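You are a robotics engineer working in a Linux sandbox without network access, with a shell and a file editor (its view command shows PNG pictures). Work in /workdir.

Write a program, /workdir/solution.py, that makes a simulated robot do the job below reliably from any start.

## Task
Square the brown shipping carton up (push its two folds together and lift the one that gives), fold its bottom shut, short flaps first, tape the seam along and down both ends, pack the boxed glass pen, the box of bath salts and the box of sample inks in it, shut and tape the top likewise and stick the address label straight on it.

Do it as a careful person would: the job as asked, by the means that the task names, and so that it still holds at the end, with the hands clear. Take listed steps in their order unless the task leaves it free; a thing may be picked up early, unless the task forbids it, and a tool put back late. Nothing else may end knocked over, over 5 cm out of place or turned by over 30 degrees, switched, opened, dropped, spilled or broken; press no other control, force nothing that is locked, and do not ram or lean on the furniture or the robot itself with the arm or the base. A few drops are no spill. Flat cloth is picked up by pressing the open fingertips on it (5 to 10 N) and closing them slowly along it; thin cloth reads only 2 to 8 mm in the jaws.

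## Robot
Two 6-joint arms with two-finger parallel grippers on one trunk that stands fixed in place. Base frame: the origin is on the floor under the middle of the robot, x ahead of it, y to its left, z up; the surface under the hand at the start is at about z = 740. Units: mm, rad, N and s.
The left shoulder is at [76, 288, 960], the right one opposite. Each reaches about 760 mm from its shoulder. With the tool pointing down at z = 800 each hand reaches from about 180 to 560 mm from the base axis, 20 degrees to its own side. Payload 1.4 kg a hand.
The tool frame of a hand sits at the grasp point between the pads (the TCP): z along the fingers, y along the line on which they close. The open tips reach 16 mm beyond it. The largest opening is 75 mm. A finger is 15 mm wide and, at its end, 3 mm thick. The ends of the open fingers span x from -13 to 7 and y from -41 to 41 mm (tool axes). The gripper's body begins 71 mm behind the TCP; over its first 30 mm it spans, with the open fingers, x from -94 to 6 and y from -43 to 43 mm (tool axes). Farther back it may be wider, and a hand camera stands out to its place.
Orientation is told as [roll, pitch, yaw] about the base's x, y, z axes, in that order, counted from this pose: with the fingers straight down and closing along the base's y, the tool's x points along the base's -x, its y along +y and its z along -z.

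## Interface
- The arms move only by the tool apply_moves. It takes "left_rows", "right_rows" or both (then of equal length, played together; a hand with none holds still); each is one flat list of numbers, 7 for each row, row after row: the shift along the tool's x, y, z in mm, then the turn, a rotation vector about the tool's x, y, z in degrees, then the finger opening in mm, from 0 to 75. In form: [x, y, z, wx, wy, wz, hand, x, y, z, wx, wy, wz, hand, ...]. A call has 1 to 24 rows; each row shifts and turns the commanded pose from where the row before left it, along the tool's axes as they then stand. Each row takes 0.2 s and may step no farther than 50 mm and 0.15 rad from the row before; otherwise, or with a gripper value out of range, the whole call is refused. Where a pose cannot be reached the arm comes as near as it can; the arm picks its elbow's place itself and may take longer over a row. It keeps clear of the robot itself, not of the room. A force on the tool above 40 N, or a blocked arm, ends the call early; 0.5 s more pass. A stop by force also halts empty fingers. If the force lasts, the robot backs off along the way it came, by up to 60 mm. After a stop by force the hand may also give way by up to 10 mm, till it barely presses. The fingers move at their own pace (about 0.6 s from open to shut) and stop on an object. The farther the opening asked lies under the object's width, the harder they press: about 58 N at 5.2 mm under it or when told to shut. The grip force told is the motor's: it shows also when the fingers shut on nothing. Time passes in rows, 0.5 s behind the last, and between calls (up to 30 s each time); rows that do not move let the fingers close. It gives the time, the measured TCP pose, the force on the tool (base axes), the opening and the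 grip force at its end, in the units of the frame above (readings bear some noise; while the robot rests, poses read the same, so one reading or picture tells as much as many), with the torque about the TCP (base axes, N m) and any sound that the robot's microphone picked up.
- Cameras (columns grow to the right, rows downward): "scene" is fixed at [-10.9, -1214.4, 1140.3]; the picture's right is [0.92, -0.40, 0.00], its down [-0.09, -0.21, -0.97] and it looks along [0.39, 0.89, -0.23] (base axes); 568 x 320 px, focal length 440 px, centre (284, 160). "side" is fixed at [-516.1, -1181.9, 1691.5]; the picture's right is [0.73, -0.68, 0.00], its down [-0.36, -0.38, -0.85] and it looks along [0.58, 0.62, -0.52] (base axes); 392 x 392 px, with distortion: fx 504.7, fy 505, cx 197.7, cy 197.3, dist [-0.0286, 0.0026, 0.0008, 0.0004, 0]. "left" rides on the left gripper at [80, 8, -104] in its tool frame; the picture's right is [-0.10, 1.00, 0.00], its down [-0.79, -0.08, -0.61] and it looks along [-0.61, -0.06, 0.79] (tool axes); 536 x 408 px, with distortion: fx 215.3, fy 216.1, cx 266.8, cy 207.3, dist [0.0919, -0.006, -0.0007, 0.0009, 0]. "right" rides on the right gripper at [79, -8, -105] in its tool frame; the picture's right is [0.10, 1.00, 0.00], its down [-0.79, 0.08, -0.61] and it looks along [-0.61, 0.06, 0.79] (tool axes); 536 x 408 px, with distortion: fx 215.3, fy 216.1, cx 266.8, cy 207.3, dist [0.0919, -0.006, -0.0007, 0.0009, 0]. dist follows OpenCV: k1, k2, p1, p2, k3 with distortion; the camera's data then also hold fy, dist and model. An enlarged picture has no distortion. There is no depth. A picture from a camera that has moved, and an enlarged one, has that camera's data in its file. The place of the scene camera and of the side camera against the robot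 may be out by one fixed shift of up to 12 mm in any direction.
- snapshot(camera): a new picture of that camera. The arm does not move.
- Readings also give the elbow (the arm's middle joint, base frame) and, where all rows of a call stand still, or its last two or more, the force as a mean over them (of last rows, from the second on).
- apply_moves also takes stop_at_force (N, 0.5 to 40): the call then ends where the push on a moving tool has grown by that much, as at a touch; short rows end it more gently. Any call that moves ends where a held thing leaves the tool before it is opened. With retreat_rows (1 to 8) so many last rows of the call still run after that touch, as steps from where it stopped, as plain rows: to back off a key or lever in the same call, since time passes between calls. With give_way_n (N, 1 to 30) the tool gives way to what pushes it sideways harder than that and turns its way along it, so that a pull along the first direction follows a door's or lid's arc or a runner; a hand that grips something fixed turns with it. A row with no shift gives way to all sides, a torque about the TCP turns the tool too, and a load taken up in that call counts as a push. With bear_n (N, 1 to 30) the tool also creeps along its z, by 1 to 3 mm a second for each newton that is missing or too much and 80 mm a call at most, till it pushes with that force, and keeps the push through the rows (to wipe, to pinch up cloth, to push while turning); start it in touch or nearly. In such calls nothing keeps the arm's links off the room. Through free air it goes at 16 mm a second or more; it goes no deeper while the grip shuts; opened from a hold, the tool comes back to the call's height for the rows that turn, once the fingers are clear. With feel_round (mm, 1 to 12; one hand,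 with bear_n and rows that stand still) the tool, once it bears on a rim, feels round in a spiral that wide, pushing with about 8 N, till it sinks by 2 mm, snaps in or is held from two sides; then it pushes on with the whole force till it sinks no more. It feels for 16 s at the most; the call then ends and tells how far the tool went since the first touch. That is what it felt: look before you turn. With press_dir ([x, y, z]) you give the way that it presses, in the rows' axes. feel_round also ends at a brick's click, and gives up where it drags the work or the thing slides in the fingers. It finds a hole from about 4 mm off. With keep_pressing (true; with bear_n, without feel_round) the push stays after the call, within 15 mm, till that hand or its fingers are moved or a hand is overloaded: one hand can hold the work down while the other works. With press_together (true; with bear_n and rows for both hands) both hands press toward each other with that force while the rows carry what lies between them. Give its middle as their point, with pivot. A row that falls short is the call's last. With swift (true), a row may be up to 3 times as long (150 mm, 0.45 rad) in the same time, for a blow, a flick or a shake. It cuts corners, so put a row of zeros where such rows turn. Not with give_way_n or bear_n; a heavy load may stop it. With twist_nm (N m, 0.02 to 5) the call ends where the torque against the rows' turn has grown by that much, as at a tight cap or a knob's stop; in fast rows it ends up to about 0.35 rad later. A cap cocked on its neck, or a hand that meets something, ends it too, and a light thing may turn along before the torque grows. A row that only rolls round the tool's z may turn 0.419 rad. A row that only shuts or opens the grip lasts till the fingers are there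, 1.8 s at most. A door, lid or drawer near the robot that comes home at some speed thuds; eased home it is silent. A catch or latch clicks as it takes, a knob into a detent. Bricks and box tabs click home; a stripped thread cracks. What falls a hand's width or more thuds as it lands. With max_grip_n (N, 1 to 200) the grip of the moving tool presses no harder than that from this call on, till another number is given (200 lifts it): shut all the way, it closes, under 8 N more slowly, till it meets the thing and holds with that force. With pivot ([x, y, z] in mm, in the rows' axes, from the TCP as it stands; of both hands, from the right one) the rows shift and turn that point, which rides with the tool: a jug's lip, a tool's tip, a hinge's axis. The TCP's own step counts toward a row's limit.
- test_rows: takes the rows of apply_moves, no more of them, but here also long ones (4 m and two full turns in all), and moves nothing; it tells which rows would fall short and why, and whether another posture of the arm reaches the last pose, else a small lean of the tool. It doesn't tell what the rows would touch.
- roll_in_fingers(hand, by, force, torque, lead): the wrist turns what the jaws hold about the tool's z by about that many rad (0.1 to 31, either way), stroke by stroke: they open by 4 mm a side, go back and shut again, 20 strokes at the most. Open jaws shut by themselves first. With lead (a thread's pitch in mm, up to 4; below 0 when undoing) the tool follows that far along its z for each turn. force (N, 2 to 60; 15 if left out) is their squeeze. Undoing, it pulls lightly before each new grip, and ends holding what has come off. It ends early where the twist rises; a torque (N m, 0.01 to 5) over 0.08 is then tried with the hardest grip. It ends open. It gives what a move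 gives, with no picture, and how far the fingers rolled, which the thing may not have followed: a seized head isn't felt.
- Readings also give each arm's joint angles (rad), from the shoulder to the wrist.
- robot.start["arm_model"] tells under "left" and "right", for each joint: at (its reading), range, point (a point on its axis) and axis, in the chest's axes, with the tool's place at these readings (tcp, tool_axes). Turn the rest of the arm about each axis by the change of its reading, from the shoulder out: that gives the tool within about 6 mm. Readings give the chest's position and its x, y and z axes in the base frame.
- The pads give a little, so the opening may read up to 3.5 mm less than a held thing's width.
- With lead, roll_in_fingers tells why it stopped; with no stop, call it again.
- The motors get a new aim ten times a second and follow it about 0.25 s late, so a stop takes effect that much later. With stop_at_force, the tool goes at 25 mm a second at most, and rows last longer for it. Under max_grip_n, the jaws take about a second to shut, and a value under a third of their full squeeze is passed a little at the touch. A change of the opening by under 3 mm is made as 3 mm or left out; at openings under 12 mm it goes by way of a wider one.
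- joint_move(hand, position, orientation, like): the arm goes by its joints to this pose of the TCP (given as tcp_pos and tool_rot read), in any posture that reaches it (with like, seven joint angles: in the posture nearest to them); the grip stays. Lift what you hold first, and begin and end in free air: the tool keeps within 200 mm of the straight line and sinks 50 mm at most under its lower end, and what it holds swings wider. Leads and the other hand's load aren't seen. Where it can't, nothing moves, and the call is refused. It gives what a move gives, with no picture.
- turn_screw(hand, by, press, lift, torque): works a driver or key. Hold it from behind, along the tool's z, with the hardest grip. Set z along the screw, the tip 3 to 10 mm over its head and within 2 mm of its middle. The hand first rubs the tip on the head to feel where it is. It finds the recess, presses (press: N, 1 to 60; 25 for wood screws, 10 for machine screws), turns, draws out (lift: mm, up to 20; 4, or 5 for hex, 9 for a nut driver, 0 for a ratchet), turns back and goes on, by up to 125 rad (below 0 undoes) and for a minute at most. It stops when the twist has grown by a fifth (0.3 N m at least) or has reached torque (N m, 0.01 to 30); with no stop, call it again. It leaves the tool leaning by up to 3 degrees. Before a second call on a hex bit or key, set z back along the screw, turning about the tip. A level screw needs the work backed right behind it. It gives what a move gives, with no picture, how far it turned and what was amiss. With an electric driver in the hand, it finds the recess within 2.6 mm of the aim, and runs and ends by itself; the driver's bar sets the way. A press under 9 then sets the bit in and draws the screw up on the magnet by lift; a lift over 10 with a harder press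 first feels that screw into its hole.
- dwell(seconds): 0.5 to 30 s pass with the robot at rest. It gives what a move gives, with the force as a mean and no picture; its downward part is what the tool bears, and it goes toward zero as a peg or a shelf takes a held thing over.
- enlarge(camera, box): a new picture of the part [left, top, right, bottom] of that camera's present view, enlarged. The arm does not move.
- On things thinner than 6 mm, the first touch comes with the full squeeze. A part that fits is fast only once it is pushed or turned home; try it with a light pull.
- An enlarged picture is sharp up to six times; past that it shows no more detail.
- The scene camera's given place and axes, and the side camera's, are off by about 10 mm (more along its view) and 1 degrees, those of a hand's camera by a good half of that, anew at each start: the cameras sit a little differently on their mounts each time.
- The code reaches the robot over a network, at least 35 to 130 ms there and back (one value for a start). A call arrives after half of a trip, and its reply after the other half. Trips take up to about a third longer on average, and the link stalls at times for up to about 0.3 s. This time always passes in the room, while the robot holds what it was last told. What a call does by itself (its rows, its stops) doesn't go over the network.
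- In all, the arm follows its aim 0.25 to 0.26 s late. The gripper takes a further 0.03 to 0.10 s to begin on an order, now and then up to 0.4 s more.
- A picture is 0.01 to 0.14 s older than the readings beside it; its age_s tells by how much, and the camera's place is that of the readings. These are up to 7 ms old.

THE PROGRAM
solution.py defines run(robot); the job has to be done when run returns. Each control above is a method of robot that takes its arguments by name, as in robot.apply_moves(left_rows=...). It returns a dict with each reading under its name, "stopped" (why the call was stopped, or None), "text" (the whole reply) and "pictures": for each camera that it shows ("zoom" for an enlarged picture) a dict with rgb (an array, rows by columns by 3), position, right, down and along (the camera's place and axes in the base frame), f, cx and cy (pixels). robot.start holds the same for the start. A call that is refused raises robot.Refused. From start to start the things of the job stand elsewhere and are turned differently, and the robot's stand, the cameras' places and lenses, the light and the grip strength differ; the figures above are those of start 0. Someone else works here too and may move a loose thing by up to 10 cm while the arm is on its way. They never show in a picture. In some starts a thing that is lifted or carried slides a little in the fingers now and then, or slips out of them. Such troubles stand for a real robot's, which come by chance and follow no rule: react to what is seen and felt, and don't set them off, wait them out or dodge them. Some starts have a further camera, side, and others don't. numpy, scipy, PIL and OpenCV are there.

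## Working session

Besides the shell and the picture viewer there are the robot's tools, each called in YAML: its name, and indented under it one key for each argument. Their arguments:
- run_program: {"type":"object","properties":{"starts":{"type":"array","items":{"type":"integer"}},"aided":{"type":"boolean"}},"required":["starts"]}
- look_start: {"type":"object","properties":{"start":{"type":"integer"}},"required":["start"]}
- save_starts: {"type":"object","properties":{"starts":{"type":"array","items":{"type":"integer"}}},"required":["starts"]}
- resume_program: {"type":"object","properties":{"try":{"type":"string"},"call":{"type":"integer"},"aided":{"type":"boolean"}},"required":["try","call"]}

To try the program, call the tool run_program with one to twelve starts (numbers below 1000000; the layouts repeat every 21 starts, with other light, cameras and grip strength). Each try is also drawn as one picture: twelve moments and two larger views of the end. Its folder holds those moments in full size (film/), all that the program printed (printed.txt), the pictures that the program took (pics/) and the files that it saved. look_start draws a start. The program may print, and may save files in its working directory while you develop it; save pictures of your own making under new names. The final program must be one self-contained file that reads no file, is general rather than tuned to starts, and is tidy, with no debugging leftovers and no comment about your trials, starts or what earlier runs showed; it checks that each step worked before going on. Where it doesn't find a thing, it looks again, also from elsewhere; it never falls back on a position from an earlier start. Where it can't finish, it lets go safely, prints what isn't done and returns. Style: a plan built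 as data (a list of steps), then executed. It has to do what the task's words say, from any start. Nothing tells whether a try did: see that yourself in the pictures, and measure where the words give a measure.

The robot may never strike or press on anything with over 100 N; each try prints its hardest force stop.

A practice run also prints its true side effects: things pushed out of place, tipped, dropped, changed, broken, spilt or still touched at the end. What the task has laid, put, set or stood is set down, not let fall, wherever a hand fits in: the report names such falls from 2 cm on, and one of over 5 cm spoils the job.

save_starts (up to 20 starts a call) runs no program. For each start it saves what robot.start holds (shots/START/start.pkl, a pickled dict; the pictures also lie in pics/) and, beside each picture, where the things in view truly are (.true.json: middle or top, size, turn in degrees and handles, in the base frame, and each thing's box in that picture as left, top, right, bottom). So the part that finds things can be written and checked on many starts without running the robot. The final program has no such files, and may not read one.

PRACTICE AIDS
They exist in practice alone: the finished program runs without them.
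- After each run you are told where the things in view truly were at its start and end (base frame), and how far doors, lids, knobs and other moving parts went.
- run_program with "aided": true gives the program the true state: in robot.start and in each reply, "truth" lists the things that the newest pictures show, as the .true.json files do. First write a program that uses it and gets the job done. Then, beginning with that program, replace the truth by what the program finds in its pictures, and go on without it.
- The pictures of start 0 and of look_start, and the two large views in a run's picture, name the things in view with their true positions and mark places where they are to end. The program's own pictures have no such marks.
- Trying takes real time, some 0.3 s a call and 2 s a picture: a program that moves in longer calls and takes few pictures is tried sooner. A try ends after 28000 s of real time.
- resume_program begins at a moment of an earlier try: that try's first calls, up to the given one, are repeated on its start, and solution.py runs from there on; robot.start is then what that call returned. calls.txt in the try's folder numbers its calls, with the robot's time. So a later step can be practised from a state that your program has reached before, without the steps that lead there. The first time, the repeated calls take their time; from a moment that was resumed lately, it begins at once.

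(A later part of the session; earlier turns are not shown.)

```bash
cd /workdir && cat src/kin.py src/cam.py
```

```text
import re
from collections import namedtuple
from contextlib import contextmanager
from functools import cached_property, partial

import cv2
import numpy as np
from scipy.ndimage import gaussian_filter1d, map_coordinates
from scipy.spatial.transform import Rotation

# ----------------------------------------------------------------------------------------------------------------------
# Geometry
# ----------------------------------------------------------------------------------------------------------------------

TABLE = 740.0
DOWN = np.diag([-1.0, 1.0, -1.0])
X, Y, Z = np.eye(3)
SIGNS = np.mgrid[-1:2:2, -1:2:2, -1:2:2].reshape(3, -1).T
BOX_EDGES = np.array([[corner, corner | bit] for bit in (4, 2, 1) for corner in range(8) if not corner & bit])


class Trouble(Exception):
    """A step cannot be done, or did not work."""


def first(results, what):
    """The first of these results that is not None."""
    for result in results:
        if result is not None:
            return result
    raise Trouble(what)


def unit(v):
    v = np.asarray(v, float)
    return v / np.linalg.norm(v, axis=-1, keepdims=True)


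def skew(w):
    return np.array([[0, -w[2], w[1]], [w[2], 0, -w[0]], [-w[1], w[0], 0]])


def expm(w):
    angle = np.sqrt(w @ w)
    if angle < 1e-12:
        return np.eye(3)
    k = skew(w / angle)
    return np.eye(3) + np.sin(angle) * k + (1 - np.cos(angle)) * (k @ k)


def logm(r):
    w = np.array([r[2, 1] - r[1, 2], r[0, 2] - r[2, 0], r[1, 0] - r[0, 1]]) / 2
    sine, cosine = np.sqrt(w @ w), (r[0, 0] + r[1, 1] + r[2, 2] - 1) / 2
    if cosine < -0.99:
        return Rotation.from_matrix(r).as_rotvec()
    return w * (np.arctan2(sine, cosine) / sine if sine > 1e-9 else 1.0)


def rot(axis, degrees):
    return expm(unit(axis) * np.radians(degrees))


def spun(axis, angles):
    """Rotations about one axis by many angles in rad."""
    k, angles = skew(axis), np.asarray(angles)[..., None, None]
    return np.eye(3) + np.sin(angles) * k + (1 - np.cos(angles)) * (k @ k)


def angle_about(axis, a, b):
    """The angle in rad that turns a toward b about an axis."""
    return np.arctan2(np.cross(a, b) @ axis, (a * b).sum(axis=-1) - (a @ axis) * (b @ axis))


def pose(p=(0, 0, 0), r=np.eye(3)):
    t = np.eye(4)
    t[:3, :3], t[:3, 3] = r, p
    return t


def poses_of(places, turns):
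    """Many poses at once."""
    t = np.zeros(np.broadcast_shapes(np.shape(places)[:-1], np.shape(turns)[:-2]) + (4, 4))
    t[..., :3, :3], t[..., :3, 3], t[..., 3, 3] = turns, places, 1
    return t


def inv(t):
    return pose(-t[:3, :3].T @ t[:3, 3], t[:3, :3].T)


def apply(t, points):
    return np.asarray(points, float) @ t[:3, :3].T + t[:3, 3]


def axes(z, x):
    """The rotation whose z axis is z and whose x axis is as near to x as it can be."""
    z = unit(z)
    x = unit(np.asarray(x, float) - z * np.dot(x, z))
    return np.column_stack([x, np.cross(z, x), z])


def twist(v):
    """The pose for three shifts in mm and a rotation vector in degrees."""
    return pose(v[:3], expm(np.radians(v[3:6])))


def turn(point, axis, degrees):
    """The motion about an axis through a point."""
    r = rot(axis, degrees)
    return pose(np.asarray(point, float) - r @ point, r)


def shifted(t, by):
    return pose(t[:3, 3] + by, t[:3, :3])


def flat(x, y, yaw, z=TABLE):
    return pose([x, y, z], rot(Z, yaw))


def nudged(frame, x):
    """A frame shifted along its x and y, and turned about its z by so many degrees."""
    return frame @ flat(*x[:3], 0)


def heading(v):
    return np.degrees(np.arctan2(v[1], v[0]))


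def wrap(degrees, period=360):
    return (degrees + period / 2) % period - period / 2


def blend(a, b, s):
    return pose(a[:3, 3] + s * (b[:3, 3] - a[:3, 3]), a[:3, :3] @ expm(s * logm(a[:3, :3].T @ b[:3, :3])))


def gap(a, b):
    """Distance in mm and angle in degrees between two poses."""
    return np.linalg.norm(a[:3, 3] - b[:3, 3]), np.degrees(np.linalg.norm(logm(a[:3, :3].T @ b[:3, :3])))


def line(poses, step=25.0, degrees=6.0):
    """Poses in small steps along the straight lines through the given ones, without the first."""
    result = []
    for a, b in zip(poses, poses[1:]):
        distance, angle = gap(a, b)
        n = int(max(1, np.ceil(distance / step), np.ceil(angle / degrees)))
        result += [blend(a, b, (k + 1) / n) for k in range(n)]
    return result


class Box:
    """A box about the origin of a frame."""

    def __init__(self, frame, low, high):
        low, high = np.array(low, float), np.array(high, float)
        self.frame, self.half = frame @ pose((low + high) / 2), (high - low) / 2

    def distance(self, points):
        d = np.abs((points - self.frame[:3, 3]) @ self.frame[:3, :3]) - self.half
        return np.sqrt((np.maximum(d, 0) ** 2).sum(axis=-1)) + np.minimum(d.max(axis=-1), 0)

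    def corners(self):
        return apply(self.frame, SIGNS * self.half)

    def skeleton(self):
        """Points along its edges."""
        return np.linspace(*self.corners()[BOX_EDGES.T], 7).reshape(-1, 3)

    def entry(self, eye, rays):
        """After how many of their lengths rays from an eye enter the box; infinity where they miss it."""
        start, ways = (eye - self.frame[:3, 3]) @ self.frame[:3, :3], rays @ self.frame[:3, :3] + 1e-9
        a, b = (-self.half - start) / ways, (self.half - start) / ways
        near, far = np.minimum(a, b).max(axis=-1), np.maximum(a, b).min(axis=-1)
        return np.where((near < far) & (far > 0), near, np.inf)

    def balls(self, radius):
        """Balls that fill the box, as rows of x, y, z and radius."""
        radius = min(radius, max(self.half.min(), 8.0))
        spans = [np.linspace(-1, 1, int(np.ceil(h / radius))) * (h - radius) if h > radius else [0.0] for h in self.half]
        centres = np.stack(np.meshgrid(*spans), axis=-1).reshape(-1, 3)
        return np.column_stack([apply(self.frame, centres), np.full(len(centres), radius * 1.15)])


def moved(t, balls):
    return np.column_stack([apply(t, balls[:, :3]), balls[:, 3]])


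class Chain:
    """The kinematics of a six-joint arm, in the base frame."""

    def __init__(self, q0, points, spins, tool, low, high):
        self.q0, self.points, self.spins, self.tool, self.low, self.high = q0, points, spins, tool, low, high
        self.k1 = np.array([skew(a) for a in spins])
        self.k2 = self.k1 @ self.k1

    def motions(self, qs):
        """For rows of joint angles, how each link has moved from the model's posture."""
        d = (np.atleast_2d(qs) - self.q0)[..., None, None]
        r = np.eye(3) + np.sin(d) * self.k1 + (1 - np.cos(d)) * self.k2
        t = np.zeros(r.shape[:2] + (4, 4))
        t[..., :3, :3], t[..., 3, 3] = r, 1
        t[..., :3, 3] = self.points - (r @ self.points[..., None])[..., 0]
        for j in range(1, 6):
            t[:, j] = t[:, j - 1] @ t[:, j]
        return t

    def forward(self, q):
        return self.motions(q)[0, 5] @ self.tool

    def jacobians(self, qs):
        links = self.motions(qs)
        tools = links[:, 5] @ self.tool
        x, y, z = np.moveaxis((links[..., :3, :3] @ self.spins[..., None])[..., 0], -1, 0)
        reach = tools[:, None, :3, 3] - (links[..., :3, :3] @ self.points[..., None])[..., 0] - links[..., :3, 3]
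        u, v, w = np.moveaxis(reach, -1, 0)
        return tools, np.stack([y * w - z * v, z * u - x * w, x * v - y * u, x, y, z], axis=1)

    def inverse(self, goals):
        """The joint angles for many poses, and how far they keep from their limits (below 0: out of reach)."""
        p, s = self.points, self.spins
        motion = np.reshape(goals, (-1, 4, 4)) @ inv(self.tool)
        wrist = p[5] + s[5] * np.dot(p[4] - p[5], s[5])
        place = motion[:, :3, :3] @ wrist + motion[:, :3, 3] - p[0]
        swing = angle_about(s[0], wrist - p[0], place)
        back = spun(s[0], -swing)
        place, spin = (back @ place[..., None])[..., 0] + p[0], back @ motion[:, :3, :3]
        way, hand = spin @ s[5], np.sign(np.cross(s[4], s[5]) @ s[1])
        bend = np.arcsin(np.clip(hand * way @ s[1], -1, 1)) - np.arcsin(hand * s[5] @ s[1])
        pitch = angle_about(s[1], s[5], way)
        roll = angle_about(s[5], s[4], spun(s[4], -bend) @ spun(s[1], -pitch) @ spin @ s[4])
        span = place - spun(s[1], pitch) @ (wrist - p[3]) - p[1]
        upper, lower = p[2] - p[1], p[3] - p[2]
        cosine = ((span ** 2).sum(axis=1) - upper @ upper - lower @ lower) / 2 / np.sqrt((upper @ upper) * (lower @ lower))
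        crook = angle_about(s[1], upper, lower)
        elbow = np.sign(crook) * np.arccos(np.clip(cosine, -1, 1)) - crook
        lift = angle_about(s[1], upper + spun(s[1], elbow) @ lower, span)
        qs = self.q0 + np.column_stack([swing, lift, elbow * np.sign(s[2] @ s[1]),
                                        (pitch - lift - elbow) * np.sign(s[3] @ s[1]), bend, roll])
        qs = wrap(qs, 2 * np.pi)
        return qs, np.minimum(qs - self.low, self.high - qs).min(axis=1)
# ----------------------------------------------------------------------------------------------------------------------
# Pictures, and fitting models to them
# ----------------------------------------------------------------------------------------------------------------------

HUES = {"card": (54, 20, 0.32), "red": (2, 26, 0.6), "purple": (-62, 25, 0.55), "yellow": (79, 11, 0.8),
        "teal": (-176, 25, 0.6)}                                  # the tint's angle, its leeway and its strength


class Picture:
    """One picture with its lens. Points are given in the camera's frame: x right, y down, z ahead."""

    def __init__(self, data):
        self.rgb = np.asarray(data["rgb"], np.float32)
        self.height, self.width = self.rgb.shape[:2]
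        self.focal = np.array([data["f"], data.get("fy", data["f"])])
        self.centre = np.array([data["cx"], data["cy"]]) - 0.5
        self.dist = np.array(data.get("dist", np.zeros(5)), float)
        self.read = pose(data["position"], axes(data["along"], data["right"]))
        self.frame, self.hidden, self.likes = self.read, np.zeros(self.rgb.shape[:2], bool), {}

    def project(self, points):
        points = np.atleast_2d(points)
        xy = points[:, :2] / np.maximum(points[:, 2:], 1.0)
        xy *= np.minimum(1, 2.2 / np.maximum(np.linalg.norm(xy, axis=1, keepdims=True), 1e-9))
        x, y = xy.T
        k1, k2, p1, p2, k3 = self.dist
        r2 = x * x + y * y
        radial = 1 + r2 * (k1 + r2 * (k2 + r2 * k3))
        bent = np.column_stack([x * radial + 2 * p1 * x * y + p2 * (r2 + 2 * x * x),
                                y * radial + p1 * (r2 + 2 * y * y) + 2 * p2 * x * y])
        return bent * self.focal + self.centre

    def rays(self, pixels):
        matrix = np.array([[self.focal[0], 0, self.centre[0]], [0, self.focal[1], self.centre[1]], [0, 0, 1]])
        stop = (cv2.TERM_CRITERIA_COUNT, 20, 0)
        xy = cv2.undistortPointsIter(np.asarray(pixels, float).reshape(-1, 1, 2), matrix, self.dist, None, None, stop)
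        return np.column_stack([xy.reshape(-1, 2), np.ones(len(xy))])

    def inside(self, pixels, border=2):
        return ((pixels >= border) & (pixels <= [self.width - 1 - border, self.height - 1 - border])).all(axis=-1)

    def pixels(self, points):
        """Where points of the base frame appear."""
        points = np.asarray(points, float)
        return self.project(apply(inv(self.frame), points.reshape(-1, 3))).reshape(points.shape[:-1] + (2,))

    def on_plane(self, pixels, height):
        """The points of a level plane that these pixels show."""
        rays = self.rays(pixels) @ self.frame[:3, :3].T
        return self.frame[:3, 3] + rays * ((height - self.frame[2, 3]) / np.minimum(rays[:, 2], -1e-3))[:, None]

    def cover(self, own, balls):
        """Notes which pixels are hidden: by the camera's own hand, or by these balls."""
        v, u = np.mgrid[2:self.height + 2:4, 2:self.width + 2:4]
        rays, centres = unit(self.rays(np.column_stack([u.ravel(), v.ravel()]))), apply(inv(self.frame), balls[:, :3])
        behind = ((centres ** 2).sum(axis=1) - np.maximum(rays @ centres.T, 0) ** 2 < (balls[:, 3] + 5) ** 2).any(axis=1)
        self.hidden = own | np.kron(behind.reshape(u.shape), np.ones((4, 4), bool))[:self.height, :self.width]

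    def clear(self, pixels):
        """Which pixels lie in the picture and are not hidden."""
        u, v = np.moveaxis(np.clip(pixels.round().astype(int), 0, [self.width - 1, self.height - 1]), -1, 0)
        return self.inside(pixels) & ~self.hidden[v, u]

    def shows(self, points):
        """Which points of the base frame are in view."""
        return self.clear(self.pixels(points)) & ((points - self.frame[:3, 3]) @ self.frame[:3, 2] > 15)

    def find_grey(self):
        """The colour of the bare table, or None where too little of it is in view."""
        v, u = np.mgrid[2:self.height:5, 2:self.width:5].reshape(2, -1)
        x, y, _ = self.on_plane(np.column_stack([u, v]), TABLE).T
        colours = np.log(cv2.blur(self.rgb, (5, 5))[v, u] + 4)
        tints = -np.diff(colours, axis=1)
        bare = (x > 250) & (x < 750) & (np.abs(y + 150) < 650) & ~self.hidden[v, u] & (colours.mean(axis=1) > 4.2)
        bare &= (np.abs(tints[:, 0] - 0.02) < 0.13) & (np.abs(tints[:, 1] - 0.08) < 0.17)
        return np.exp(np.median(colours[bare], axis=0)) if bare.sum() > 400 else None

    @cached_property
    def colour(self):
        """The picture in units of the table's colour."""
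        return ((self.rgb + 4) / self.grey).astype(np.float32)

    @cached_property
    def tint(self):
        """The logarithms of red over green and of green over blue."""
        return -np.diff(np.log(cv2.GaussianBlur(self.colour, (0, 0), 0.8)), axis=2)

    @cached_property
    def warmth(self):
        return self.colour[..., 0] - self.colour[..., 2]

    @cached_property
    def brightness(self):
        """The logarithm of the brightness, 0 for the table."""
        return np.log(self.colour.mean(axis=2))

    def like(self, colour):
        """How much each pixel has this colour, from 0 to 1."""
        if colour not in self.likes:
            if colour == "white":
                like = np.clip(self.brightness + 0.5, 0, 1.2)
            elif colour == "grey":
                like = np.clip(1.2 - np.linalg.norm(self.tint, axis=2) / 0.25, 0, 1) * np.clip(2 + 2.5 * self.brightness, 0, 1)
            else:
                hue, leeway, full = HUES[colour]
                strength, aside = np.moveaxis(self.tint @ rot(Z, hue)[:2, :2], -1, 0)
                like = np.clip(strength / full, 0, 1) * np.clip(3 - 2.5 * np.degrees(np.arctan2(np.abs(aside), strength)) / leeway, 0, 1)
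            self.likes[colour] = like.astype(np.float32)
        return self.likes[colour]


def sample(image, pixels):
    return map_coordinates(image, [pixels[..., 1], pixels[..., 0]], order=1, mode="nearest")
```

```bash
cd /workdir && cat src/fit.py src/arm.py
```

```text
def solve(residuals, x, sigma, centre=None, scale=1.0, rounds=6):
    """Robust least squares with a Gaussian prior. Gives the solution and its covariance."""
    x, sigma = np.array(x, float), np.asarray(sigma, float)
    centre = np.zeros(len(x)) if centre is None else np.asarray(centre, float)
    steps = np.diag(np.minimum(sigma, 1.0) * 1e-3)
    for _ in range(rounds):
        r = residuals(x)
        jac = np.column_stack([(residuals(x + s) - r) / s.max() for s in steps])
        step = np.zeros(len(x))
        for _ in range(5):
            weight = 1 / (1 + ((r + jac @ step) / scale) ** 2) / scale ** 2 / 4
            normal = jac.T @ (jac * weight[:, None]) + np.diag(sigma ** -2.0)
            step = -np.linalg.solve(normal, jac.T @ (weight * r) + (x - centre) / sigma ** 2)
        x += step
        if np.abs(step).max() < 0.02:
            break
    return x, np.linalg.inv(normal)


def along(segments, spacing):
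    """Evenly spread places on line segments, as segment numbers and fractions."""
    counts = np.maximum(2, np.linalg.norm(segments[:, 1] - segments[:, 0], axis=1) / spacing).astype(int)
    return np.repeat(np.arange(len(segments)), counts), np.concatenate([(np.arange(n) + 0.5) / n for n in counts])


class Edges:
    """Where the edges of a model are found in a picture.

    Segments are given in the camera's frame. With sign 1 the feature is higher on the right of a segment
    as the picture shows it, with -1 on its left, with 0 on either side."""

    def __init__(self, picture, feature, segments, search, least, sign=1, spacing=5.0, hidden=None):
        self.picture = picture
        index, part = along(segments, spacing)
        a, b = segments[index, 0], segments[index, 1]
        points = a + part[:, None] * (b - a)
        pixels = picture.project(points)
        tangent = picture.project(points + 0.01 * (b - a)) - pixels
        tangent /= np.linalg.norm(tangent, axis=1, keepdims=True) + 1e-9
        normal = tangent[:, ::-1] * [-1, 1]
        seen = picture.inside(pixels, 4) & (points[:, 2] > 15) & picture.clear(pixels)
        if hidden is not None:
            seen &= ~hidden(points, index)
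        offsets = np.arange(-search - 1.5, search + 1.6, 0.5)
        line = pixels[:, None] + offsets[None, :, None] * normal[:, None]
        profile = sum(sample(feature, line + k * tangent[:, None]) for k in (-1.2, 0, 1.2)) / 3
        slope = gaussian_filter1d(profile, 1.4, axis=1, order=1) * 2
        sign = np.broadcast_to(sign, len(segments))[index, None]
        slope = np.where(sign == 0, np.abs(slope), slope * sign)
        slope[~picture.clear(line)] = 0
        peak = (slope[:, 3:-3] >= slope[:, 2:-4]) & (slope[:, 3:-3] >= slope[:, 4:-2])
        score = np.minimum(slope[:, 3:-3], 4 * least) + 0.05 * slope[:, 3:-3]
        j = np.argmax(peak * score * (1 - 0.4 * np.abs(offsets[3:-3]) / search), axis=1) + 3
        k = np.arange(len(j))
        before, here, after = slope[k, j - 1], slope[k, j], slope[k, j + 1]
        shift = offsets[j] + 0.25 * np.clip((before - after) / np.minimum(before - 2 * here + after, -1e-6), -1, 1)
        found = seen & (here > least) & peak[k, j - 3]
        self.expected = np.bincount(index[seen], minlength=len(segments))
        self.index, self.part, self.normal = index[found], part[found], normal[found]
        self.pixels = (pixels + shift[:, None] * normal)[found]

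    def residuals(self, segments):
        a, b = segments[self.index, 0], segments[self.index, 1]
        pixels = self.picture.project(a + self.part[:, None] * (b - a)) if len(a) else self.pixels
        return ((pixels - self.pixels) * self.normal).sum(axis=1)

    def support(self, segments, within=1.0):
        """For each segment, how many of its places lie on an edge."""
        return np.bincount(self.index[np.abs(self.residuals(segments)) < within], minlength=len(self.expected))


def chain_of(points):
    points = np.asarray(points, float)
    return np.stack([points[:-1], points[1:]], axis=1)


Fit = namedtuple("Fit", "x share count spread")


class Outline:
    """The outer outline of a group of boxes as a picture shows it, with the boxes on its right.

    Parts of it that lie behind the other boxes, or within so many pixels of another part, are left out."""

    def __init__(self, picture, boxes, others=(), apart=2.0):
        self.picture, self.boxes, self.others, self.apart = picture, boxes, others, apart
        self.eye, shared = picture.frame[:3, 3], np.equal(*SIGNS[BOX_EDGES.T])
        picks = []
        for k, box in enumerate(boxes):
            facing = SIGNS[BOX_EDGES[:, 0]] * apply(inv(box.frame), self.eye) > box.half
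            rim = BOX_EDGES[(facing & shared).sum(axis=1) == 1]
            a, b = (box.corners() - self.eye)[rim.T]
            picks.append(8 * k + np.where((np.cross(a, b) @ (box.frame[:3, 3] - self.eye) > 0)[:, None], rim, rim[:, ::-1]))
        self.picks = np.vstack(picks)
        self.segments = self.moved(np.vstack([box.corners() for box in boxes]))
        self.outward = unit(np.cross(self.segments[:, 1], self.segments[:, 0]))

    def moved(self, corners):
        """Its segments in the camera's frame, for other places of the boxes' corners."""
        return apply(inv(self.picture.frame), corners[self.picks])

    def hidden(self, points, index):
        pixel = self.outward[index] * np.linalg.norm(points, axis=1, keepdims=True) / self.picture.focal[0]
        rays = (points + np.multiply.outer([0.5, self.apart], pixel)) @ self.picture.frame[:3, :3].T
        return np.any([np.isfinite(box.entry(self.eye, rays)) for box in self.boxes]
                      + [box.entry(self.eye, rays) < 1 for box in self.others], axis=(0, 1))

    def flanks(self, offset, spacing):
        """Points of the base frame so many mm inside and outside of the outline."""
        index, part = along(self.segments, spacing)
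        points = self.segments[index, 0] + part[:, None] * (self.segments[index, 1] - self.segments[index, 0])
        keep = ~self.hidden(points, index)
        return apply(self.picture.frame, points[keep] + np.multiply.outer([-offset, offset], self.outward[index[keep]]))


def sweep(pictures, colour, shape, frames, reach, step, plane=(X, Y)):
    """The frame at which a shape's outline fits a colour best, among these and their shifts in a plane."""
    grid = np.arange(-reach, reach + 0.1, step)
    shifts = np.stack(np.meshgrid(grid, grid), axis=-1).reshape(-1, 2) @ np.array(plane)
    scores = np.zeros((len(frames), len(shifts)))
    for picture in pictures:
        like = cv2.GaussianBlur(picture.like(colour), (0, 0), 1.5)
        for k, frame in enumerate(frames):
            boxes = shape(frame)
            spacing = np.clip(max(box.half.max() for box in boxes) / 5, 8, 30)
            points = Outline(picture, boxes).flanks(0.7 * step, spacing)[:, None] + shifts[:, None]
            pixels = picture.pixels(points)
            u, v = np.moveaxis(np.clip(pixels.round().astype(int), 0, [picture.width - 1, picture.height - 1]), -1, 0)
            scores[k] += (np.subtract(*like[v, u]) * picture.clear(pixels).all(axis=0)).sum(axis=1)
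    k, shift = np.unravel_index(scores.argmax(), scores.shape)
    return shifted(frames[k], shifts[shift])


def fit_outline(pictures, colour, shape, spread, others=(), searches=(9, 5, 3)):
    """Lays the outline of shape(x) on the edges of a colour. x is expected near 0, within its spread."""
    x = np.zeros(len(spread))
    for search in searches:
        outlines = [Outline(picture, shape(x), others, search) for picture in pictures]
        found = [Edges(o.picture, o.picture.like(colour), o.segments, search, 0.06, hidden=o.hidden) for o in outlines]

        def residuals(x):
            corners = np.vstack([box.corners() for box in shape(x)])
            return np.concatenate([edges.residuals(outline.moved(corners)) for outline, edges in zip(outlines, found)])
        x, covariance = solve(residuals, x, spread, scale=search / 3, rounds=3)
    count = (np.abs(residuals(x)) < 2.5).sum()
    return Fit(x, count / max(sum(edges.expected.sum() for edges in found), 1), count, np.sqrt(np.diag(covariance)))
# ----------------------------------------------------------------------------------------------------------------------
# The arms
# ----------------------------------------------------------------------------------------------------------------------

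HANDS = ("left", "right")
JOINTS = [0, 1, 3, 4, 5, 6]
STIFFNESS = np.array([80.0, 80, 80, 10, 10, 10])                  # N m per rad
FRICTION = np.radians([0.18, 0.65, 0.4, 0.25, 0.45, 0.35])        # how far a moving joint trails its aim
PLAY = np.radians([0.11, 0.045, 0.05, 0.04, 0.03, 0.07])          # how far a link trails its motor
SAG = np.radians([0, 0.045, 0, 0.3, 0.3, 0.3])                    # rad per N m
LINK_MASSES = np.array([1.4, 1.0, 0.45, 0.4, 0.9])
ERROR_SPREAD = np.r_[[2.0] * 6, 5, 5, 4, 0.4, 0.4, 0.7, 0.7, 0.7, 0.3, 0.3, 0.3]   # joints, base, camera mount
FINGER = np.array([[-37.7, 0, -30], [-25.4, 0, -10], [-12.3, 0, 8], [-4, 0, 16], [6.2, 0.9, 16], [6.6, 2.7, 8],
                   [6, 6.7, -12], [6.6, 11, -24], [6.6, 16.1, -36], [5.9, 22, -48]])
FINGER_BASES = (np.array([[6.1, 22.6, -56], [6, 24.2, -70], [-25, 24.4, -70]]),
                np.array([[7.9, 22.8, -56], [6.4, 24, -62], [-25, 24, -62]]))
FINGER_BALLS = np.array([[3, 1.5, 12, 4], [-3, 1.5, 12, 4], [1, 2.5, 3, 5], [-10, 2.5, 3, 5], [0, 4, -10, 6],
                         [-18, 4, -10, 6], [-2, 7, -26, 8], [-26, 6, -26, 8], [-6, 11, -42, 12], [-36, 10, -44, 12],
                         [-6, 12, -60, 12], [-32, 12, -60, 12], [-58, 12, -60, 12], [-82, 12, -62, 12]])
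PALM_BALLS = np.array([[x, y, -86, 18] for x in (-78, -44, -10) for y in (-27, 0, 27)]
                      + [[-44, 0, -120, 36], [5, 0, -123, 9], [28, 0, -119, 9], [52, 0, -115, 9], [84, 0, -110, 22]])
TIP = np.array([1.0, 0, 16])
TIP_CORNERS = np.vstack([FINGER[2:6], FINGER[4:6] * [1, -1, 1]]) - TIP


def read_pose(reply, name):
    return pose(reply[name + "_tcp_pos"], Rotation.from_euler("xyz", reply[name + "_tool_rot"]).as_matrix() @ DOWN)


class Arm:
    """One arm. Its angles are those of its links; the motors read them with the errors found by calibration."""

    def __init__(self, name, start):
        self.name, self.side = name, 1 if name == "left" else -1
        model, chest = start["arm_model"][name], pose(start["chest position"], np.array(start["chest axes"]).T)
        tool = np.array(model["tool_axes"])
        low, high = np.array(model["range"])[JOINTS].T
        self.motors = Chain(np.array(model["at"])[JOINTS], apply(chest, np.array(model["point"])[JOINTS]),
                            np.array([chest[:3, :3] @ unit(model["axis"][j]) for j in JOINTS]),
                            chest @ pose(model["tcp"], axes(tool[2], tool[0])), low, high)
        self.mount = pose([79.2, 7.7 * self.side, -104.5], axes([-0.61, -0.06 * self.side, 0.79], [-0.1 * self.side, 1, 0]))
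        self.lens, self.grey = Picture(start["pictures"][name]), np.array([128.0, 126, 116])
        self.grip, self.mounted = 75.0, False
        self.unload()
        self.way = np.zeros(6)
        self.errors = np.zeros(len(ERROR_SPREAD))
        self.read(start)
        self.calibrate(self.errors)
        self.resume()

    def read(self, reply):
        self.reading = read_pose(reply, self.name)
        self.angles = np.array(reply[self.name + "_joint angles"])[JOINTS]
        self.force = np.array(reply[self.name + "_contact_force"])
        self.width = reply[self.name + "_grip_width"]

    def unload(self):
        """The hand holds nothing. A load has balls that fill it, a weight and a middle, in the tool's frame."""
        self.held, self.weight, self.middle = np.zeros((0, 4)), 0.0, np.zeros(3)

    @contextmanager
    def supposing(self, **state):
        """For planning, lets the arm be in another state for a while."""
        before = {name: getattr(self, name) for name in state}
        vars(self).update(state)
        try:
            yield
        finally:
            vars(self).update(before)

    def resume(self):
        """Takes the place where the arm stands as its aim."""
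        self.sent, self.goal, self.way = self.reading, self.q, np.zeros(6)
        self.relax()

    def relax(self):
        """Drops the pushes and the corrections that its aim holds."""
        self.lead, self.push, self.thrust = np.zeros(6), np.zeros(6), np.zeros(3)

    def base(self, errors):
        foot = pose(self.motors.points[0])
        return foot @ twist(np.r_[errors[6:11], 0]) @ inv(foot)

    def calibrate(self, errors):
        if hasattr(self, "goal"):
            self.goal = self.goal + np.radians(errors[:6] - self.errors[:6])
        self.errors, m, base = errors, self.motors, self.base(errors)
        offset, margin = np.radians(errors[:6]), np.array([0.1, 0.1, 0.08, 0.05, 0.05, 0.06])
        self.chain = Chain(m.q0, apply(base, m.points), m.spins @ base[:3, :3].T, base @ m.tool,
                           np.maximum(m.low + offset + margin, [-9, -9, 0.5, -9, -9, -9]), m.high + offset - margin)
        self.camera = self.mount @ twist(errors[11:])
        p = self.chain.points
        crook = p[2] + 60 * unit(unit(p[2] - p[1]) + np.cross(unit(p[3] - p[2]), self.chain.spins[2]))
        links = [(1, p[1] + s * (p[2] - p[1]), 42) for s in (0, 0.25, 0.5, 0.75, 1)]
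        links += [(2, crook + s * (p[3] - crook), 38) for s in np.linspace(0, 1, 6)]
        wrist = p[5] + self.chain.spins[5] * np.dot(p[4] - p[5], self.chain.spins[5])
        links += [(3, p[3], 42), (3, (p[3] + p[4]) / 2, 38), (3, wrist + 58 * unit(p[4] - wrist), 40), (4, wrist, 42)]
        self.link_of = np.array([j for j, _, _ in links])
        self.link_balls = np.array([[*centre, radius] for _, centre, radius in links])

    def sag(self, q):
        """How far gravity bends each joint beyond its motor."""
        m = self.motors
        links = m.motions(q)[0]
        p = (links[:, :3, :3] @ m.points[..., None])[..., 0] + links[:, :3, 3]
        spins = (links[:, :3, :3] @ m.spins[..., None])[..., 0]
        middles = np.vstack([(p[1:4] + p[2:5]) / 2, p[5], apply(links[5] @ m.tool, [[-30, 0, -90], self.middle])])
        masses = np.triu(np.ones((6, 6)), -1) * np.r_[LINK_MASSES, self.weight / 9.81]
        moment = masses @ middles - masses.sum(axis=1, keepdims=True) * p
        return SAG * 9.81e-3 * (moment[:, 0] * spins[:, 1] - moment[:, 1] * spins[:, 0])

    @property
    def bent(self):
        """The links' angles, but for the calibrated offsets."""
        return self.angles + self.sag(self.angles) - PLAY * self.way

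    @property
    def q(self):
        return self.bent + np.radians(self.errors[:6])

    @property
    def tool(self):
        return self.chain.forward(self.q)

    @property
    def target(self):
        return self.chain.forward(self.goal)

    def aim(self, q):
        """The pose to command so that the links come to these angles."""
        motor = q - np.radians(self.errors[:6])
        motor = motor - self.sag(motor) + (FRICTION + PLAY) * self.way + self.lead + self.push
        motor = motor + self.bend_for(q, self.weight * Z, self.middle)
        return self.motors.forward(np.clip(motor, self.motors.low + 0.01, self.motors.high - 0.01))

    def bend_for(self, q, force, at=TIP):
        """How far the joints' aims must lie ahead for a point of the tool to push with this force."""
        tools, jacobians = self.chain.jacobians(q)
        forces = np.broadcast_to(force, (len(tools), 3))
        wrenches = np.hstack([forces, np.cross(tools[:, :3, :3] @ at, forces)])
        return (wrenches[:, None] @ jacobians).reshape(np.shape(q)) * 1e-3 / STIFFNESS

    def lag(self, at=TIP):
        """How far a point of the tool is from where it is wanted, and the force that would make up for it."""
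        error = apply(self.target, at) - apply(self.tool, at)
        bends = self.bend_for(np.tile(self.goal, (3, 1)), np.eye(3), at)
        return error, np.linalg.solve(1e3 * bends * STIFFNESS @ bends.T, error)

    def hand_balls(self, grip=None):
        """The balls that fill the hand, those of the fingertips last."""
        finger = FINGER_BALLS[::-1] + [0, (self.grip if grip is None else grip) / 2, 0, 0]
        return np.vstack([PALM_BALLS, np.stack([finger, finger * [1, -1, 1, 1]], axis=1).reshape(-1, 4)])

    def balls(self, qs, grip=None):
        """Centres and radii of the balls that fill the arm, the hand and what it holds, for rows of angles."""
        links = self.chain.motions(qs)
        hand = moved(self.chain.tool, np.vstack([self.held, self.hand_balls(grip)]))
        frames = links[:, self.link_of]
        arm = (frames[..., :3, :3] @ self.link_balls[:, :3, None])[..., 0] + frames[..., :3, 3]
        tool = hand[:, :3] @ links[:, 5, :3, :3].transpose(0, 2, 1) + links[:, 5, None, :3, 3]
        return np.concatenate([arm, tool], axis=1), np.r_[self.link_balls[:, 3], hand[:, 3]]

    def commanded_balls(self, qs, grip=None):
        """The balls as the robot's own guard against collisions takes them: by the motors' aims, wider, without the load."""
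        if self.weight:
            qs = qs + self.bend_for(qs, self.weight * Z, self.middle)
        centres, radii = self.balls(qs - np.radians(self.errors[:6]), grip)
        links = len(self.link_balls)
        own = np.r_[:links, links + len(self.held):len(radii)]
        return centres[:, own] - self.errors[6:9], radii[own] + np.where(own < links, 11, 2)

    def finger_outline(self, opening):
        """The outline of both fingers as the hand's camera sees it, in the tool's frame, dark on its right."""
        outlines = []
        for base, side in zip(FINGER_BASES, (self.side, -self.side)):
            points = (np.vstack([FINGER, base]) + [0, opening / 2, 0]) * [1, side, 1]
            outlines.append(points if side > 0 else points[::-1])
        return outlines

    def find_mount(self, picture):
        """Finds where the camera sits on the hand from the outline of the open fingers."""
        outline = apply(inv(self.mount), np.vstack([chain_of(o) for o in self.finger_outline(self.width)]))
        darkness = -np.log(picture.rgb.mean(axis=2) + 15)
        index, part = along(outline, 6)
        way = outline[index, 1] - outline[index, 0]
        points = outline[index, 0] + part[:, None] * way
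        normal = (picture.project(points + 0.01 * way) - picture.project(points))[:, ::-1] * [-1, 1]
        normal *= 3 / np.linalg.norm(normal, axis=1, keepdims=True)
        shifts = np.mgrid[-14:14.1:1, -14:14.1:1, -21:21.1:1.5].reshape(3, -1).T
        pixels = picture.project((points - shifts[:, None]).reshape(-1, 3)).reshape(len(shifts), -1, 2)
        soft = cv2.GaussianBlur(darkness, (0, 0), 1)
        contrast = np.clip(sample(soft, pixels + normal) - sample(soft, pixels - normal), -0.5, 0.5).mean(axis=1)
        x = np.r_[shifts[contrast.argmax()], 0, 0, 0]
        for search, scale in ((4, 0.8), (3, 0.5), (2, 0.3)):
            edges = Edges(picture, darkness, apply(inv(twist(x)), outline), search, 0.05, spacing=3)
            x, _ = solve(lambda x: edges.residuals(apply(inv(twist(x)), outline)), x, [6, 6, 8, 0.35, 0.35, 0.35], scale=scale)
        if edges.support(apply(inv(twist(x)), outline)).sum() > 0.7 * edges.expected.sum():
            self.mount, self.mounted = self.mount @ twist(x), True
            self.calibrate(self.errors)
        return self.mounted

    def own_mask(self, picture):
        """The pixels of the hand's camera that show the hand itself."""
        mask = np.zeros((picture.height, picture.width), np.uint8)
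        corners = np.array([[x, y, z] for x in (8, -94) for y in (-46, 46) for z in (-60, -104)])
        for points in self.finger_outline(self.width) + [corners]:
            pixels = picture.project(apply(inv(self.camera), points))
            cv2.fillConvexPoly(mask, cv2.convexHull(pixels.round().astype(np.int32)), 1)
        return cv2.dilate(mask, np.ones((9, 9), np.uint8)) > 0

    def aimed(self, eyes, at, rolls, above):
        """The tool's poses that put its camera at these eyes, with a point so many degrees above the picture's middle."""
        sights = unit(at - eyes)
        rights = unit(np.cross(unit((at - self.chain.points[0]) * [1, 1, 0]) + 0.6 * Z, sights))
        turns = np.stack([rights, np.cross(sights, rights), sights], axis=-1) @ spun(Z, np.radians(rolls)) @ spun(X, -np.radians(above))
        return poses_of(eyes, turns) @ inv(self.camera)

    def follow(self, poses):
        """Joint angles along a row of poses, or None where the arm cannot follow it."""
        qs, slack = self.chain.inverse(poses)
        return qs if slack.min() > -0.03 and np.abs(np.diff(np.vstack([self.goal, qs]), axis=0)).max() < 0.7 else None
```

```bash
cd /workdir && cat src/rig.py
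```

```text
# ----------------------------------------------------------------------------------------------------------------------
# Moving and looking
# ----------------------------------------------------------------------------------------------------------------------

TRUNK = [Box(pose(), [-200, -400, 740], [164, 400, 905]), Box(pose(), [-120, -55, 800], [0, 55, 1800])]
PARKED = {"left": np.array([0.12, -0.3, 1.95, 1.15, 1.57, 0]), "right": np.array([-0.4, -0.2, 1.9, 1.2, 1.57, 0])}
JOINT_WEIGHTS = np.array([1.0, 1, 0.8, 0.5, 0.4, 0.25])
Way = namedtuple("Way", "poses qs picks cost")


def joint_line(a, b, step=0.04):
    return np.linspace(a, b, 2 + int(np.abs(b - a).max() / step))[1:]


def between(ours, theirs):
    """For rows of two sets of balls, how near they come to each other."""
    (a, a_radii), (b, b_radii) = ours, theirs
    squares = (a ** 2).sum(-1)[:, :, None] + (b ** 2).sum(-1)[:, None] - 2 * a @ b.transpose(0, 2, 1)
    return (np.sqrt(np.maximum(squares, 0)) - a_radii[:, None] - b_radii).min(axis=(1, 2))


class Rig:
    """Both arms, their cameras and the things that they must keep clear of."""

    def __init__(self, robot):
        self.robot = robot
        self.left, self.right = self.arms = [Arm(name, robot.start) for name in HANDS]
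        self.obstacles, self.heard = {}, ""
        self.random = np.random.default_rng(0)

    def other(self, arm):
        return self.right if arm is self.left else self.left

    def besides(self, *names):
        """The boxes of all obstacles but these."""
        return [box for name, boxes in self.obstacles.items() if name not in names for box in boxes]

    @contextmanager
    def without(self, *names):
        """For planning, lets these obstacles be gone for a while."""
        obstacles, self.obstacles = self.obstacles, {name: boxes for name, boxes in self.obstacles.items() if name not in names}
        try:
            yield
        finally:
            self.obstacles = obstacles

    def call(self, name, **arguments):
        try:
            reply = getattr(self.robot, name)(**arguments)
        except self.robot.Refused as refusal:
            raise Trouble(f"the robot refused {name}: {refusal}") from refusal
        self.heard += " ".join(re.findall(r"heard:.*", reply["text"]))
        if "left_tcp_pos" in reply:
            for arm in self.arms:
                arm.read(reply)
        return reply

    def look(self, arm, at=None, span=None):
        """A picture of the hand's camera, or one enlarged to so many mm around a point."""
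        if at is None:
            picture = Picture(self.call("snapshot", camera=arm.name)["pictures"][arm.name])
        else:
            seen = apply(inv(arm.tool @ arm.camera), at)
            (u, v), half = arm.lens.project(seen)[0], np.clip(arm.lens.focal[0] * span / 2 / seen[2], 34, 200)
            u, v = np.clip(u, 1.3 * half, arm.lens.width - 1.3 * half), np.clip(v, half, arm.lens.height - half)
            box = [int(k) for k in (u - 1.3 * half, v - half, u + 1.3 * half, v + half)]
            picture = Picture(self.call("enlarge", camera=arm.name, box=box)["pictures"]["zoom"])
        return self.placed(arm, picture)

    def watch(self, arm, points, distances, elevations=(35, 80), bearings=(-180, 180)):
        """A picture of these points, from a free posture that shows them well.

        Distances, elevations and bearings are the ranges in which the camera may be, from the points' middle."""
        middle, other = np.mean(points, axis=0), self.other(arm)
        far, up, about, roll, above = self.random.uniform(*np.transpose([distances, elevations, bearings, (-180, 180), (5, 28)]), (3000, 5)).T
        eyes = middle + far[:, None] * (spun(Z, np.radians(about)) @ spun(Y, -np.radians(up)))[..., 0]
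        tools = arm.aimed(eyes, middle, roll, above)
        qs, slack = arm.chain.inverse(tools)
        qs, cameras = qs[slack > 0.05], tools[slack > 0.05] @ arm.camera
        seen = (points - cameras[:, None, :3, 3]) @ cameras[:, :3, :3]
        lens = arm.lens
        lens.hidden = arm.own_mask(lens)
        shown = lens.clear(lens.project(seen.reshape(-1, 3))).reshape(seen.shape[:2]) & (seen[..., 2] > 15)
        centres, radii = other.balls(other.goal)
        balls = (centres - cameras[:, None, :3, 3]) @ cameras[:, :3, :3]
        shown &= ((balls ** 2).sum(axis=2)[:, None] - np.maximum(unit(seen) @ balls.swapaxes(1, 2), 0) ** 2 > radii ** 2).all(axis=2)
        costs = np.linalg.norm((qs - arm.goal) * JOINT_WEIGHTS, axis=1) - 10 * shown.mean(axis=1) + far[slack > 0.05] / 300
        qs = qs[np.argsort(costs)[:150]]
        for q in qs[self.clearance(arm, qs) > 25][:3] if len(qs) else ():
            try:
                self.travel(arm, q)
                return self.look(arm)
            except Trouble:
                continue
        return self.look(arm)

    def placed(self, arm, picture):
        picture.arm, picture.bent, picture.tool = arm, arm.bent, arm.tool
        picture.frame, other = picture.tool @ arm.camera, self.other(arm)
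        ours, theirs = (np.column_stack([centres[0], radii]) for centres, radii in (arm.balls(arm.q), other.balls(other.q)))
        picture.cover(arm.own_mask(picture), np.vstack([ours[:9], theirs]))
        grey = picture.find_grey()
        picture.grey = arm.grey = arm.grey if grey is None else grey
        return picture

    def play(self, paths, pushes=None, **options):
        """Moves arms through rows of joint angles, together. Tells whether they went all the way."""
        count, pushes = max(len(path) for path in paths.values()), pushes or {}
        rows, states = {arm: [] for arm in paths}, {arm: [] for arm in paths}
        for k in range(count):
            aims = {}
            for arm, path in paths.items():
                q = path[min(k, len(path) - 1)]
                arm.way = np.where(np.abs(q - arm.goal) > 1e-3, np.sign(q - arm.goal), arm.way)
                if arm in pushes:
                    arm.push = pushes[arm][min(k, len(pushes[arm]) - 1)]
                arm.goal, aims[arm] = q, arm.aim(q)
            parts = 1 + int(max(max(np.divide(gap(arm.sent, aims[arm]), (49, 8.4))) for arm in paths))
            for arm in paths:
                start = arm.sent
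                for part in range(parts):
                    aim = blend(start, aims[arm], (part + 1) / parts)
                    step, arm.sent = inv(arm.sent) @ aim, aim
                    rows[arm].append([*step[:3, 3], *np.degrees(logm(step[:3, :3])), arm.grip])
                    states[arm].append((arm.sent, arm.goal, arm.push))
        for done in range(0, len(next(iter(rows.values()))), 24):
            batch = {arm.name + "_rows": np.ravel(rows[arm][done:done + 24]).tolist() for arm in paths}
            reply = self.call("apply_moves", **batch, **options)
            short = dict(re.findall(r"(left|right) hand out of reach\D*(\d+)", reply["text"]))
            if reply["stopped"] or short:
                for arm in paths:
                    if reply["stopped"] or arm.name in short:
                        arm.resume()
                    else:
                        arm.sent, arm.goal, arm.push = states[arm][done + min(map(int, short.values())) - 1]
            if any(arm.weight and arm.width < 10 for arm in paths):
                raise Trouble("a hand has lost what it held")
            if reply["stopped"] or short:
                return False
        return True

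    def align(self, arm):
        """In free air, makes sure that the robot's commanded pose is the one that the arm's model holds."""
        arm.relax()
        arm.goal = arm.q
        arm.sent = arm.aim(arm.goal)
        angles = Rotation.from_matrix(arm.sent[:3, :3] @ DOWN.T).as_euler("xyz")
        self.call("joint_move", hand=arm.name, position=arm.sent[:3, 3].tolist(), orientation=angles.tolist(),
                  like=np.insert(arm.angles, 2, 0).tolist())

    def settle(self, *arms, within=2.0, at=TIP, rounds=3):
        """Corrects the aims until the tools have come to where they are wanted. Tells whether nothing is in their way."""
        def miss(arm):
            return max(np.linalg.norm(apply(arm.tool, at) - apply(arm.target, at)), gap(arm.tool, arm.target)[1] / 0.7)

        for _ in range(rounds):
            before = {arm: (miss(arm), arm.lead) for arm in arms if miss(arm) > within}
            if not before:
                break
            for arm in before:
                error = arm.goal - arm.q
                error[np.abs(error) < 1e-3] = 0
                arm.lead = np.clip(arm.lead + 0.9 * error, -0.35, 0.35)
                arm.way = np.where(error != 0, np.sign(error), arm.way)
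            self.play({arm: [arm.goal] for arm in before})
            if any(miss(arm) > max(5, 0.7 * was) for arm, (was, _) in before.items()):
                for arm, (_, lead) in before.items():
                    arm.lead = lead
                return False
        return True

    def fingers(self, openings, **options):
        for arm, opening in openings.items():
            arm.grip = float(opening)
        return self.play({arm: [arm.goal] * 4 for arm in openings}, **options)

    def straight(self, goals, thrusts=None, step=25.0, degrees=6.0, rows=1, at=TIP, **options):
        """Moves tools together along straight lines, each to a pose or through a list of poses.

        Thrusts are the forces with which the point "at" of a tool shall push when it gets to these poses."""
        point = {arm: pose(at[arm] if isinstance(at, dict) else at) for arm in goals}
        keys = {arm: np.array([arm.target, *np.reshape(poses, (-1, 4, 4))]) @ point[arm] for arm, poses in goals.items()}
        count = len(next(iter(keys.values()))) - 1
        marks = [k + (part + 1) / parts for k in range(count)
                 for parts in [max(rows, *(len(line(poses[k:k + 2], step, degrees)) for poses in keys.values()))]
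                 for part in range(parts)]
        paths, pushes = {}, {}
        for arm, poses in keys.items():
            legs = [int(np.ceil(mark)) - 1 for mark in marks]
            paths[arm] = arm.follow([blend(poses[k], poses[k + 1], mark - k) for k, mark in zip(legs, marks)] @ inv(point[arm]))
            if paths[arm] is None:
                raise Trouble(f"the {arm.name} arm cannot follow its way")
            forces = np.vstack([arm.thrust, np.broadcast_to((thrusts or {}).get(arm, np.zeros(3)), (count, 3))])
            pushes[arm] = [arm.bend_for(q, forces[k] + (mark - k) * (forces[k + 1] - forces[k]), point[arm][:3, 3])
                           for q, k, mark in zip(paths[arm], legs, marks)]
            arm.thrust = forces[-1]
        return self.play(paths, pushes, **options)

    def clearance(self, arm, qs, ignore=(), grip=None, other=None, touched=(), thrust=None):
        """For rows of joint angles, how near the arm and its load come to anything.

        The other arm counts where it stands, or at the given angles; ignore names obstacles, "table" or "arm".
        The touched boxes count as well, but not for the fingertips, which push with the given thrust."""
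        centres, radii = arm.balls(qs, grip)
        room = np.full(len(centres), 200.0)
        if "table" not in ignore:
            room = np.minimum(room, (centres[..., 2] - radii - TABLE).min(axis=1))
        for box in TRUNK:
            room = np.minimum(room, (box.distance(centres[:, 4:]) - radii[4:]).min(axis=1))
        shoulder = np.linalg.norm(centres[:, 15:, None] - centres[:, None, :4], axis=-1) - radii[15:, None] - radii[:4]
        room = np.minimum(room, shoulder.min(axis=(1, 2)) - 10)
        for box in self.besides(*ignore):
            room = np.minimum(room, (box.distance(centres) - radii).min(axis=1))
        for box in touched:
            apart = box.distance(centres[:, :-8]) - radii[:-8]
            room = np.minimum(room, (apart + np.where(radii[:-8] < 8.5, 8, 0)).min(axis=1))
        if "arm" not in ignore:
            partner = self.other(arm)
            room = np.minimum(room, between((centres, radii), partner.balls(partner.goal if other is None else other)) - 8)
            theirs = partner.commanded_balls(partner.goal + partner.push if other is None else other)
            for aims in [qs] if thrust is None else [qs, qs + arm.bend_for(qs, thrust)]:
                room = np.minimum(room, between(arm.commanded_balls(aims, grip), theirs))
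        return room

    def plan(self, arm, layers, costs=0.0, links=None, touched=None, others=None, room=5.0, **scene):
        """Finds the best row of poses, one out of each layer, or None.

        Links tell which choice may follow which; else any that differs little may. For each layer, touched gives
        boxes that only the fingertips may come near, and others the other arm's angles."""
        layers = np.asarray(layers)
        qs, slack = (a.reshape(layers.shape[:2] + a.shape[1:]) for a in arm.chain.inverse(layers))
        price = np.where(slack > 0, costs + 60 * np.maximum(0.3 - slack, 0) ** 2, np.inf)
        alive, totals, parents = [], None, []
        for k in range(len(layers)):
            here = np.flatnonzero(np.isfinite(price[k]))
            if k and len(here):
                steps = np.abs(qs[k, here, None] - qs[k - 1, alive[-1]])
                allowed = steps.max(axis=2) < 0.9
                if links is not None:
                    allowed &= links[np.ix_(here, alive[-1])]
                ways = np.where(allowed, totals + 6 * (steps ** 2).sum(axis=2), np.inf)
                here, ways = here[allowed.any(axis=1)], ways[allowed.any(axis=1)]
            if not len(here):
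                return None
            free = self.clearance(arm, qs[k, here], other=None if others is None else others[k],
                                  touched=touched[k] if touched else (), **scene)
            good = free >= room
            if not good.any():
                return None
            totals = price[k, here[good]] + 0.01 * np.maximum(25 - free[good], 0) ** 2
            if k:
                totals += ways[good].min(axis=1)
                parents.append(ways[good].argmin(axis=1))
            alive.append(here[good])
        picks = [np.argmin(totals)]
        for parent in parents[::-1]:
            picks.insert(0, parent[picks[0]])
        picks = [options[pick] for options, pick in zip(alive, picks)]
        rows = np.arange(len(layers))
        return Way(layers[rows, picks], qs[rows, picks], picks, totals.min())

    def choose(self, arm, ways, costs=0.0, **options):
        """The best of several rows of poses, or None."""
        return self.plan(arm, np.swapaxes(ways, 0, 1), np.divide(costs, len(ways[0])), np.eye(len(ways), dtype=bool), **options)

    def plan_both(self, wishes):
        """Ways for both arms that keep clear of each other, or None. The wishes are the arguments of plan."""
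        best = None
        for leader, follower in (self.arms, self.arms[::-1]):
            one = self.plan(leader, **{**wishes[leader], "ignore": (*wishes[leader].get("ignore", ()), "arm")})
            if one is None:
                return None
            with leader.supposing(grip=wishes[leader]["grip"]):
                two = self.plan(follower, **wishes[follower], others=one.qs)
            if two is not None and (best is None or one.cost + two.cost < sum(way.cost for way in best.values())):
                best = {leader: one, follower: two}
        return best

    def route(self, arm, goal, ignore=(), margin=22.0):
        """A way through free air from where the arm stands to these joint angles, or None."""
        start = arm.goal
        ends = np.array([start, goal])
        near_ends = np.minimum(self.clearance(arm, ends, ignore) - 2, margin)
        weight = JOINT_WEIGHTS

        def free(a, b):
            qs = joint_line(a, b)
            away = np.abs((qs[:, None] - ends) * weight).sum(axis=2)
            return (self.clearance(arm, qs, ignore) >= np.minimum(margin, (near_ends + 40 * away).min(axis=1))).all()

        def grow(tree, towards, reach):
            nodes, parents = tree
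            k = np.argmin((((np.array(nodes) - towards) * weight) ** 2).sum(axis=1))
            distance = np.linalg.norm((towards - nodes[k]) * weight)
            new = nodes[k] + (towards - nodes[k]) * min(1, reach / max(distance, 1e-9))
            if not free(nodes[k], new):
                return None
            nodes.append(new)
            parents.append(k)
            return new

        def branch(tree):
            k, nodes = len(tree[0]) - 1, []
            while k >= 0:
                nodes.append(tree[0][k])
                k = tree[1][k]
            return nodes

        way = [start, goal] if free(start, goal) else None
        trees = [([start], [-1]), ([goal], [-1])]
        for n in range(1500):
            if way:
                break
            towards = start + (goal - start) * self.random.random() + self.random.normal(0, 0.25 + n / 1200, 6) / np.sqrt(weight)
            new = grow(trees[n % 2], np.clip(towards, arm.chain.low, arm.chain.high), self.random.uniform(0.08, 0.5))
            if new is not None and grow(trees[1 - n % 2], new, 9) is not None:
                way = branch(trees[0])[::-1] + branch(trees[1])[1:]
        if not way:
            return None
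        if len(way) > 2:
            way = [start] + [q for a, b in zip(way, way[1:]) for q in joint_line(a, b, 0.2)]
            for _ in range(40):
                i, j = np.sort(self.random.integers(0, len(way), 2))
                if j > i + 1 and free(way[i], way[j]):
                    way = way[:i + 1] + list(joint_line(way[i], way[j], 0.2)) + way[j + 1:]
        return np.array([q for a, b in zip(way, way[1:]) for q in joint_line(a, b, 0.02)])

    def travel(self, arm, goal, ignore=(), pace=1.0):
        """Takes the arm through free air to a pose or to joint angles."""
        if np.ndim(goal) == 2:
            (goal,), (slack,) = arm.chain.inverse(goal)
            if slack < -0.03:
                raise Trouble(f"a pose is out of the {arm.name} arm's reach")
        for _ in range(3):
            way = self.route(arm, goal, ignore)
            if way is None:
                break
            tools = arm.chain.motions(np.vstack([arm.goal, way]))[:, 5] @ arm.chain.tool
            lengths = [max(np.divide(gap(a, b), (38, 6.8))) for a, b in zip(tools, tools[1:])]
            lengths = np.maximum(lengths, np.abs(np.diff(np.vstack([arm.goal, way]), axis=0)).max(axis=1) / 0.16) / pace
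            marks = np.r_[0, np.cumsum(lengths)]
            stops = np.linspace(0, marks[-1], 2 + int(marks[-1]))[1:]
            rows = np.column_stack([np.interp(stops, marks, column) for column in np.vstack([arm.goal, way]).T])
            arm.relax()
            if self.play({arm: rows}):
                return
            self.withdraw(arm)
        raise Trouble(f"the {arm.name} arm finds no free way")

    def park(self, arm):
        """Takes an arm out of the way."""
        if np.abs(arm.goal - PARKED[arm.name]).max() > 0.1:
            self.travel(arm, PARKED[arm.name])

    def gather(self, goals):
        """Takes the arms to their joint angles, first the one that the other leaves more room for."""
        def room(arm):
            return between(arm.balls(joint_line(arm.goal, goals[arm])), self.other(arm).balls(self.other(arm).goal)).min()
        order = sorted(goals, key=room, reverse=True)
        if len(order) > 1 and room(order[0]) < 35:
            self.park(order[1])
        for arm in order:
            self.travel(arm, goals[arm])

    def withdraw(self, arm):
        """Ends all pushing, and backs the hand off from what it may touch."""
        arm.goal = arm.q
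        arm.relax()
        self.play({arm: [arm.goal] * 2})
        if self.clearance(arm, arm.goal)[0] < 20:
            back = -arm.target[:3, 2]
            ways = [line([arm.target, shifted(arm.target, 45 * unit(way))], 15) for way in (back, back + Z, Z, back + 0.3 * Z + arm.side * Y)]
            ways = [qs for qs in map(arm.follow, ways) if qs is not None]
            if ways:
                self.play({arm: max(ways, key=lambda qs: self.clearance(arm, qs).sum())})
```

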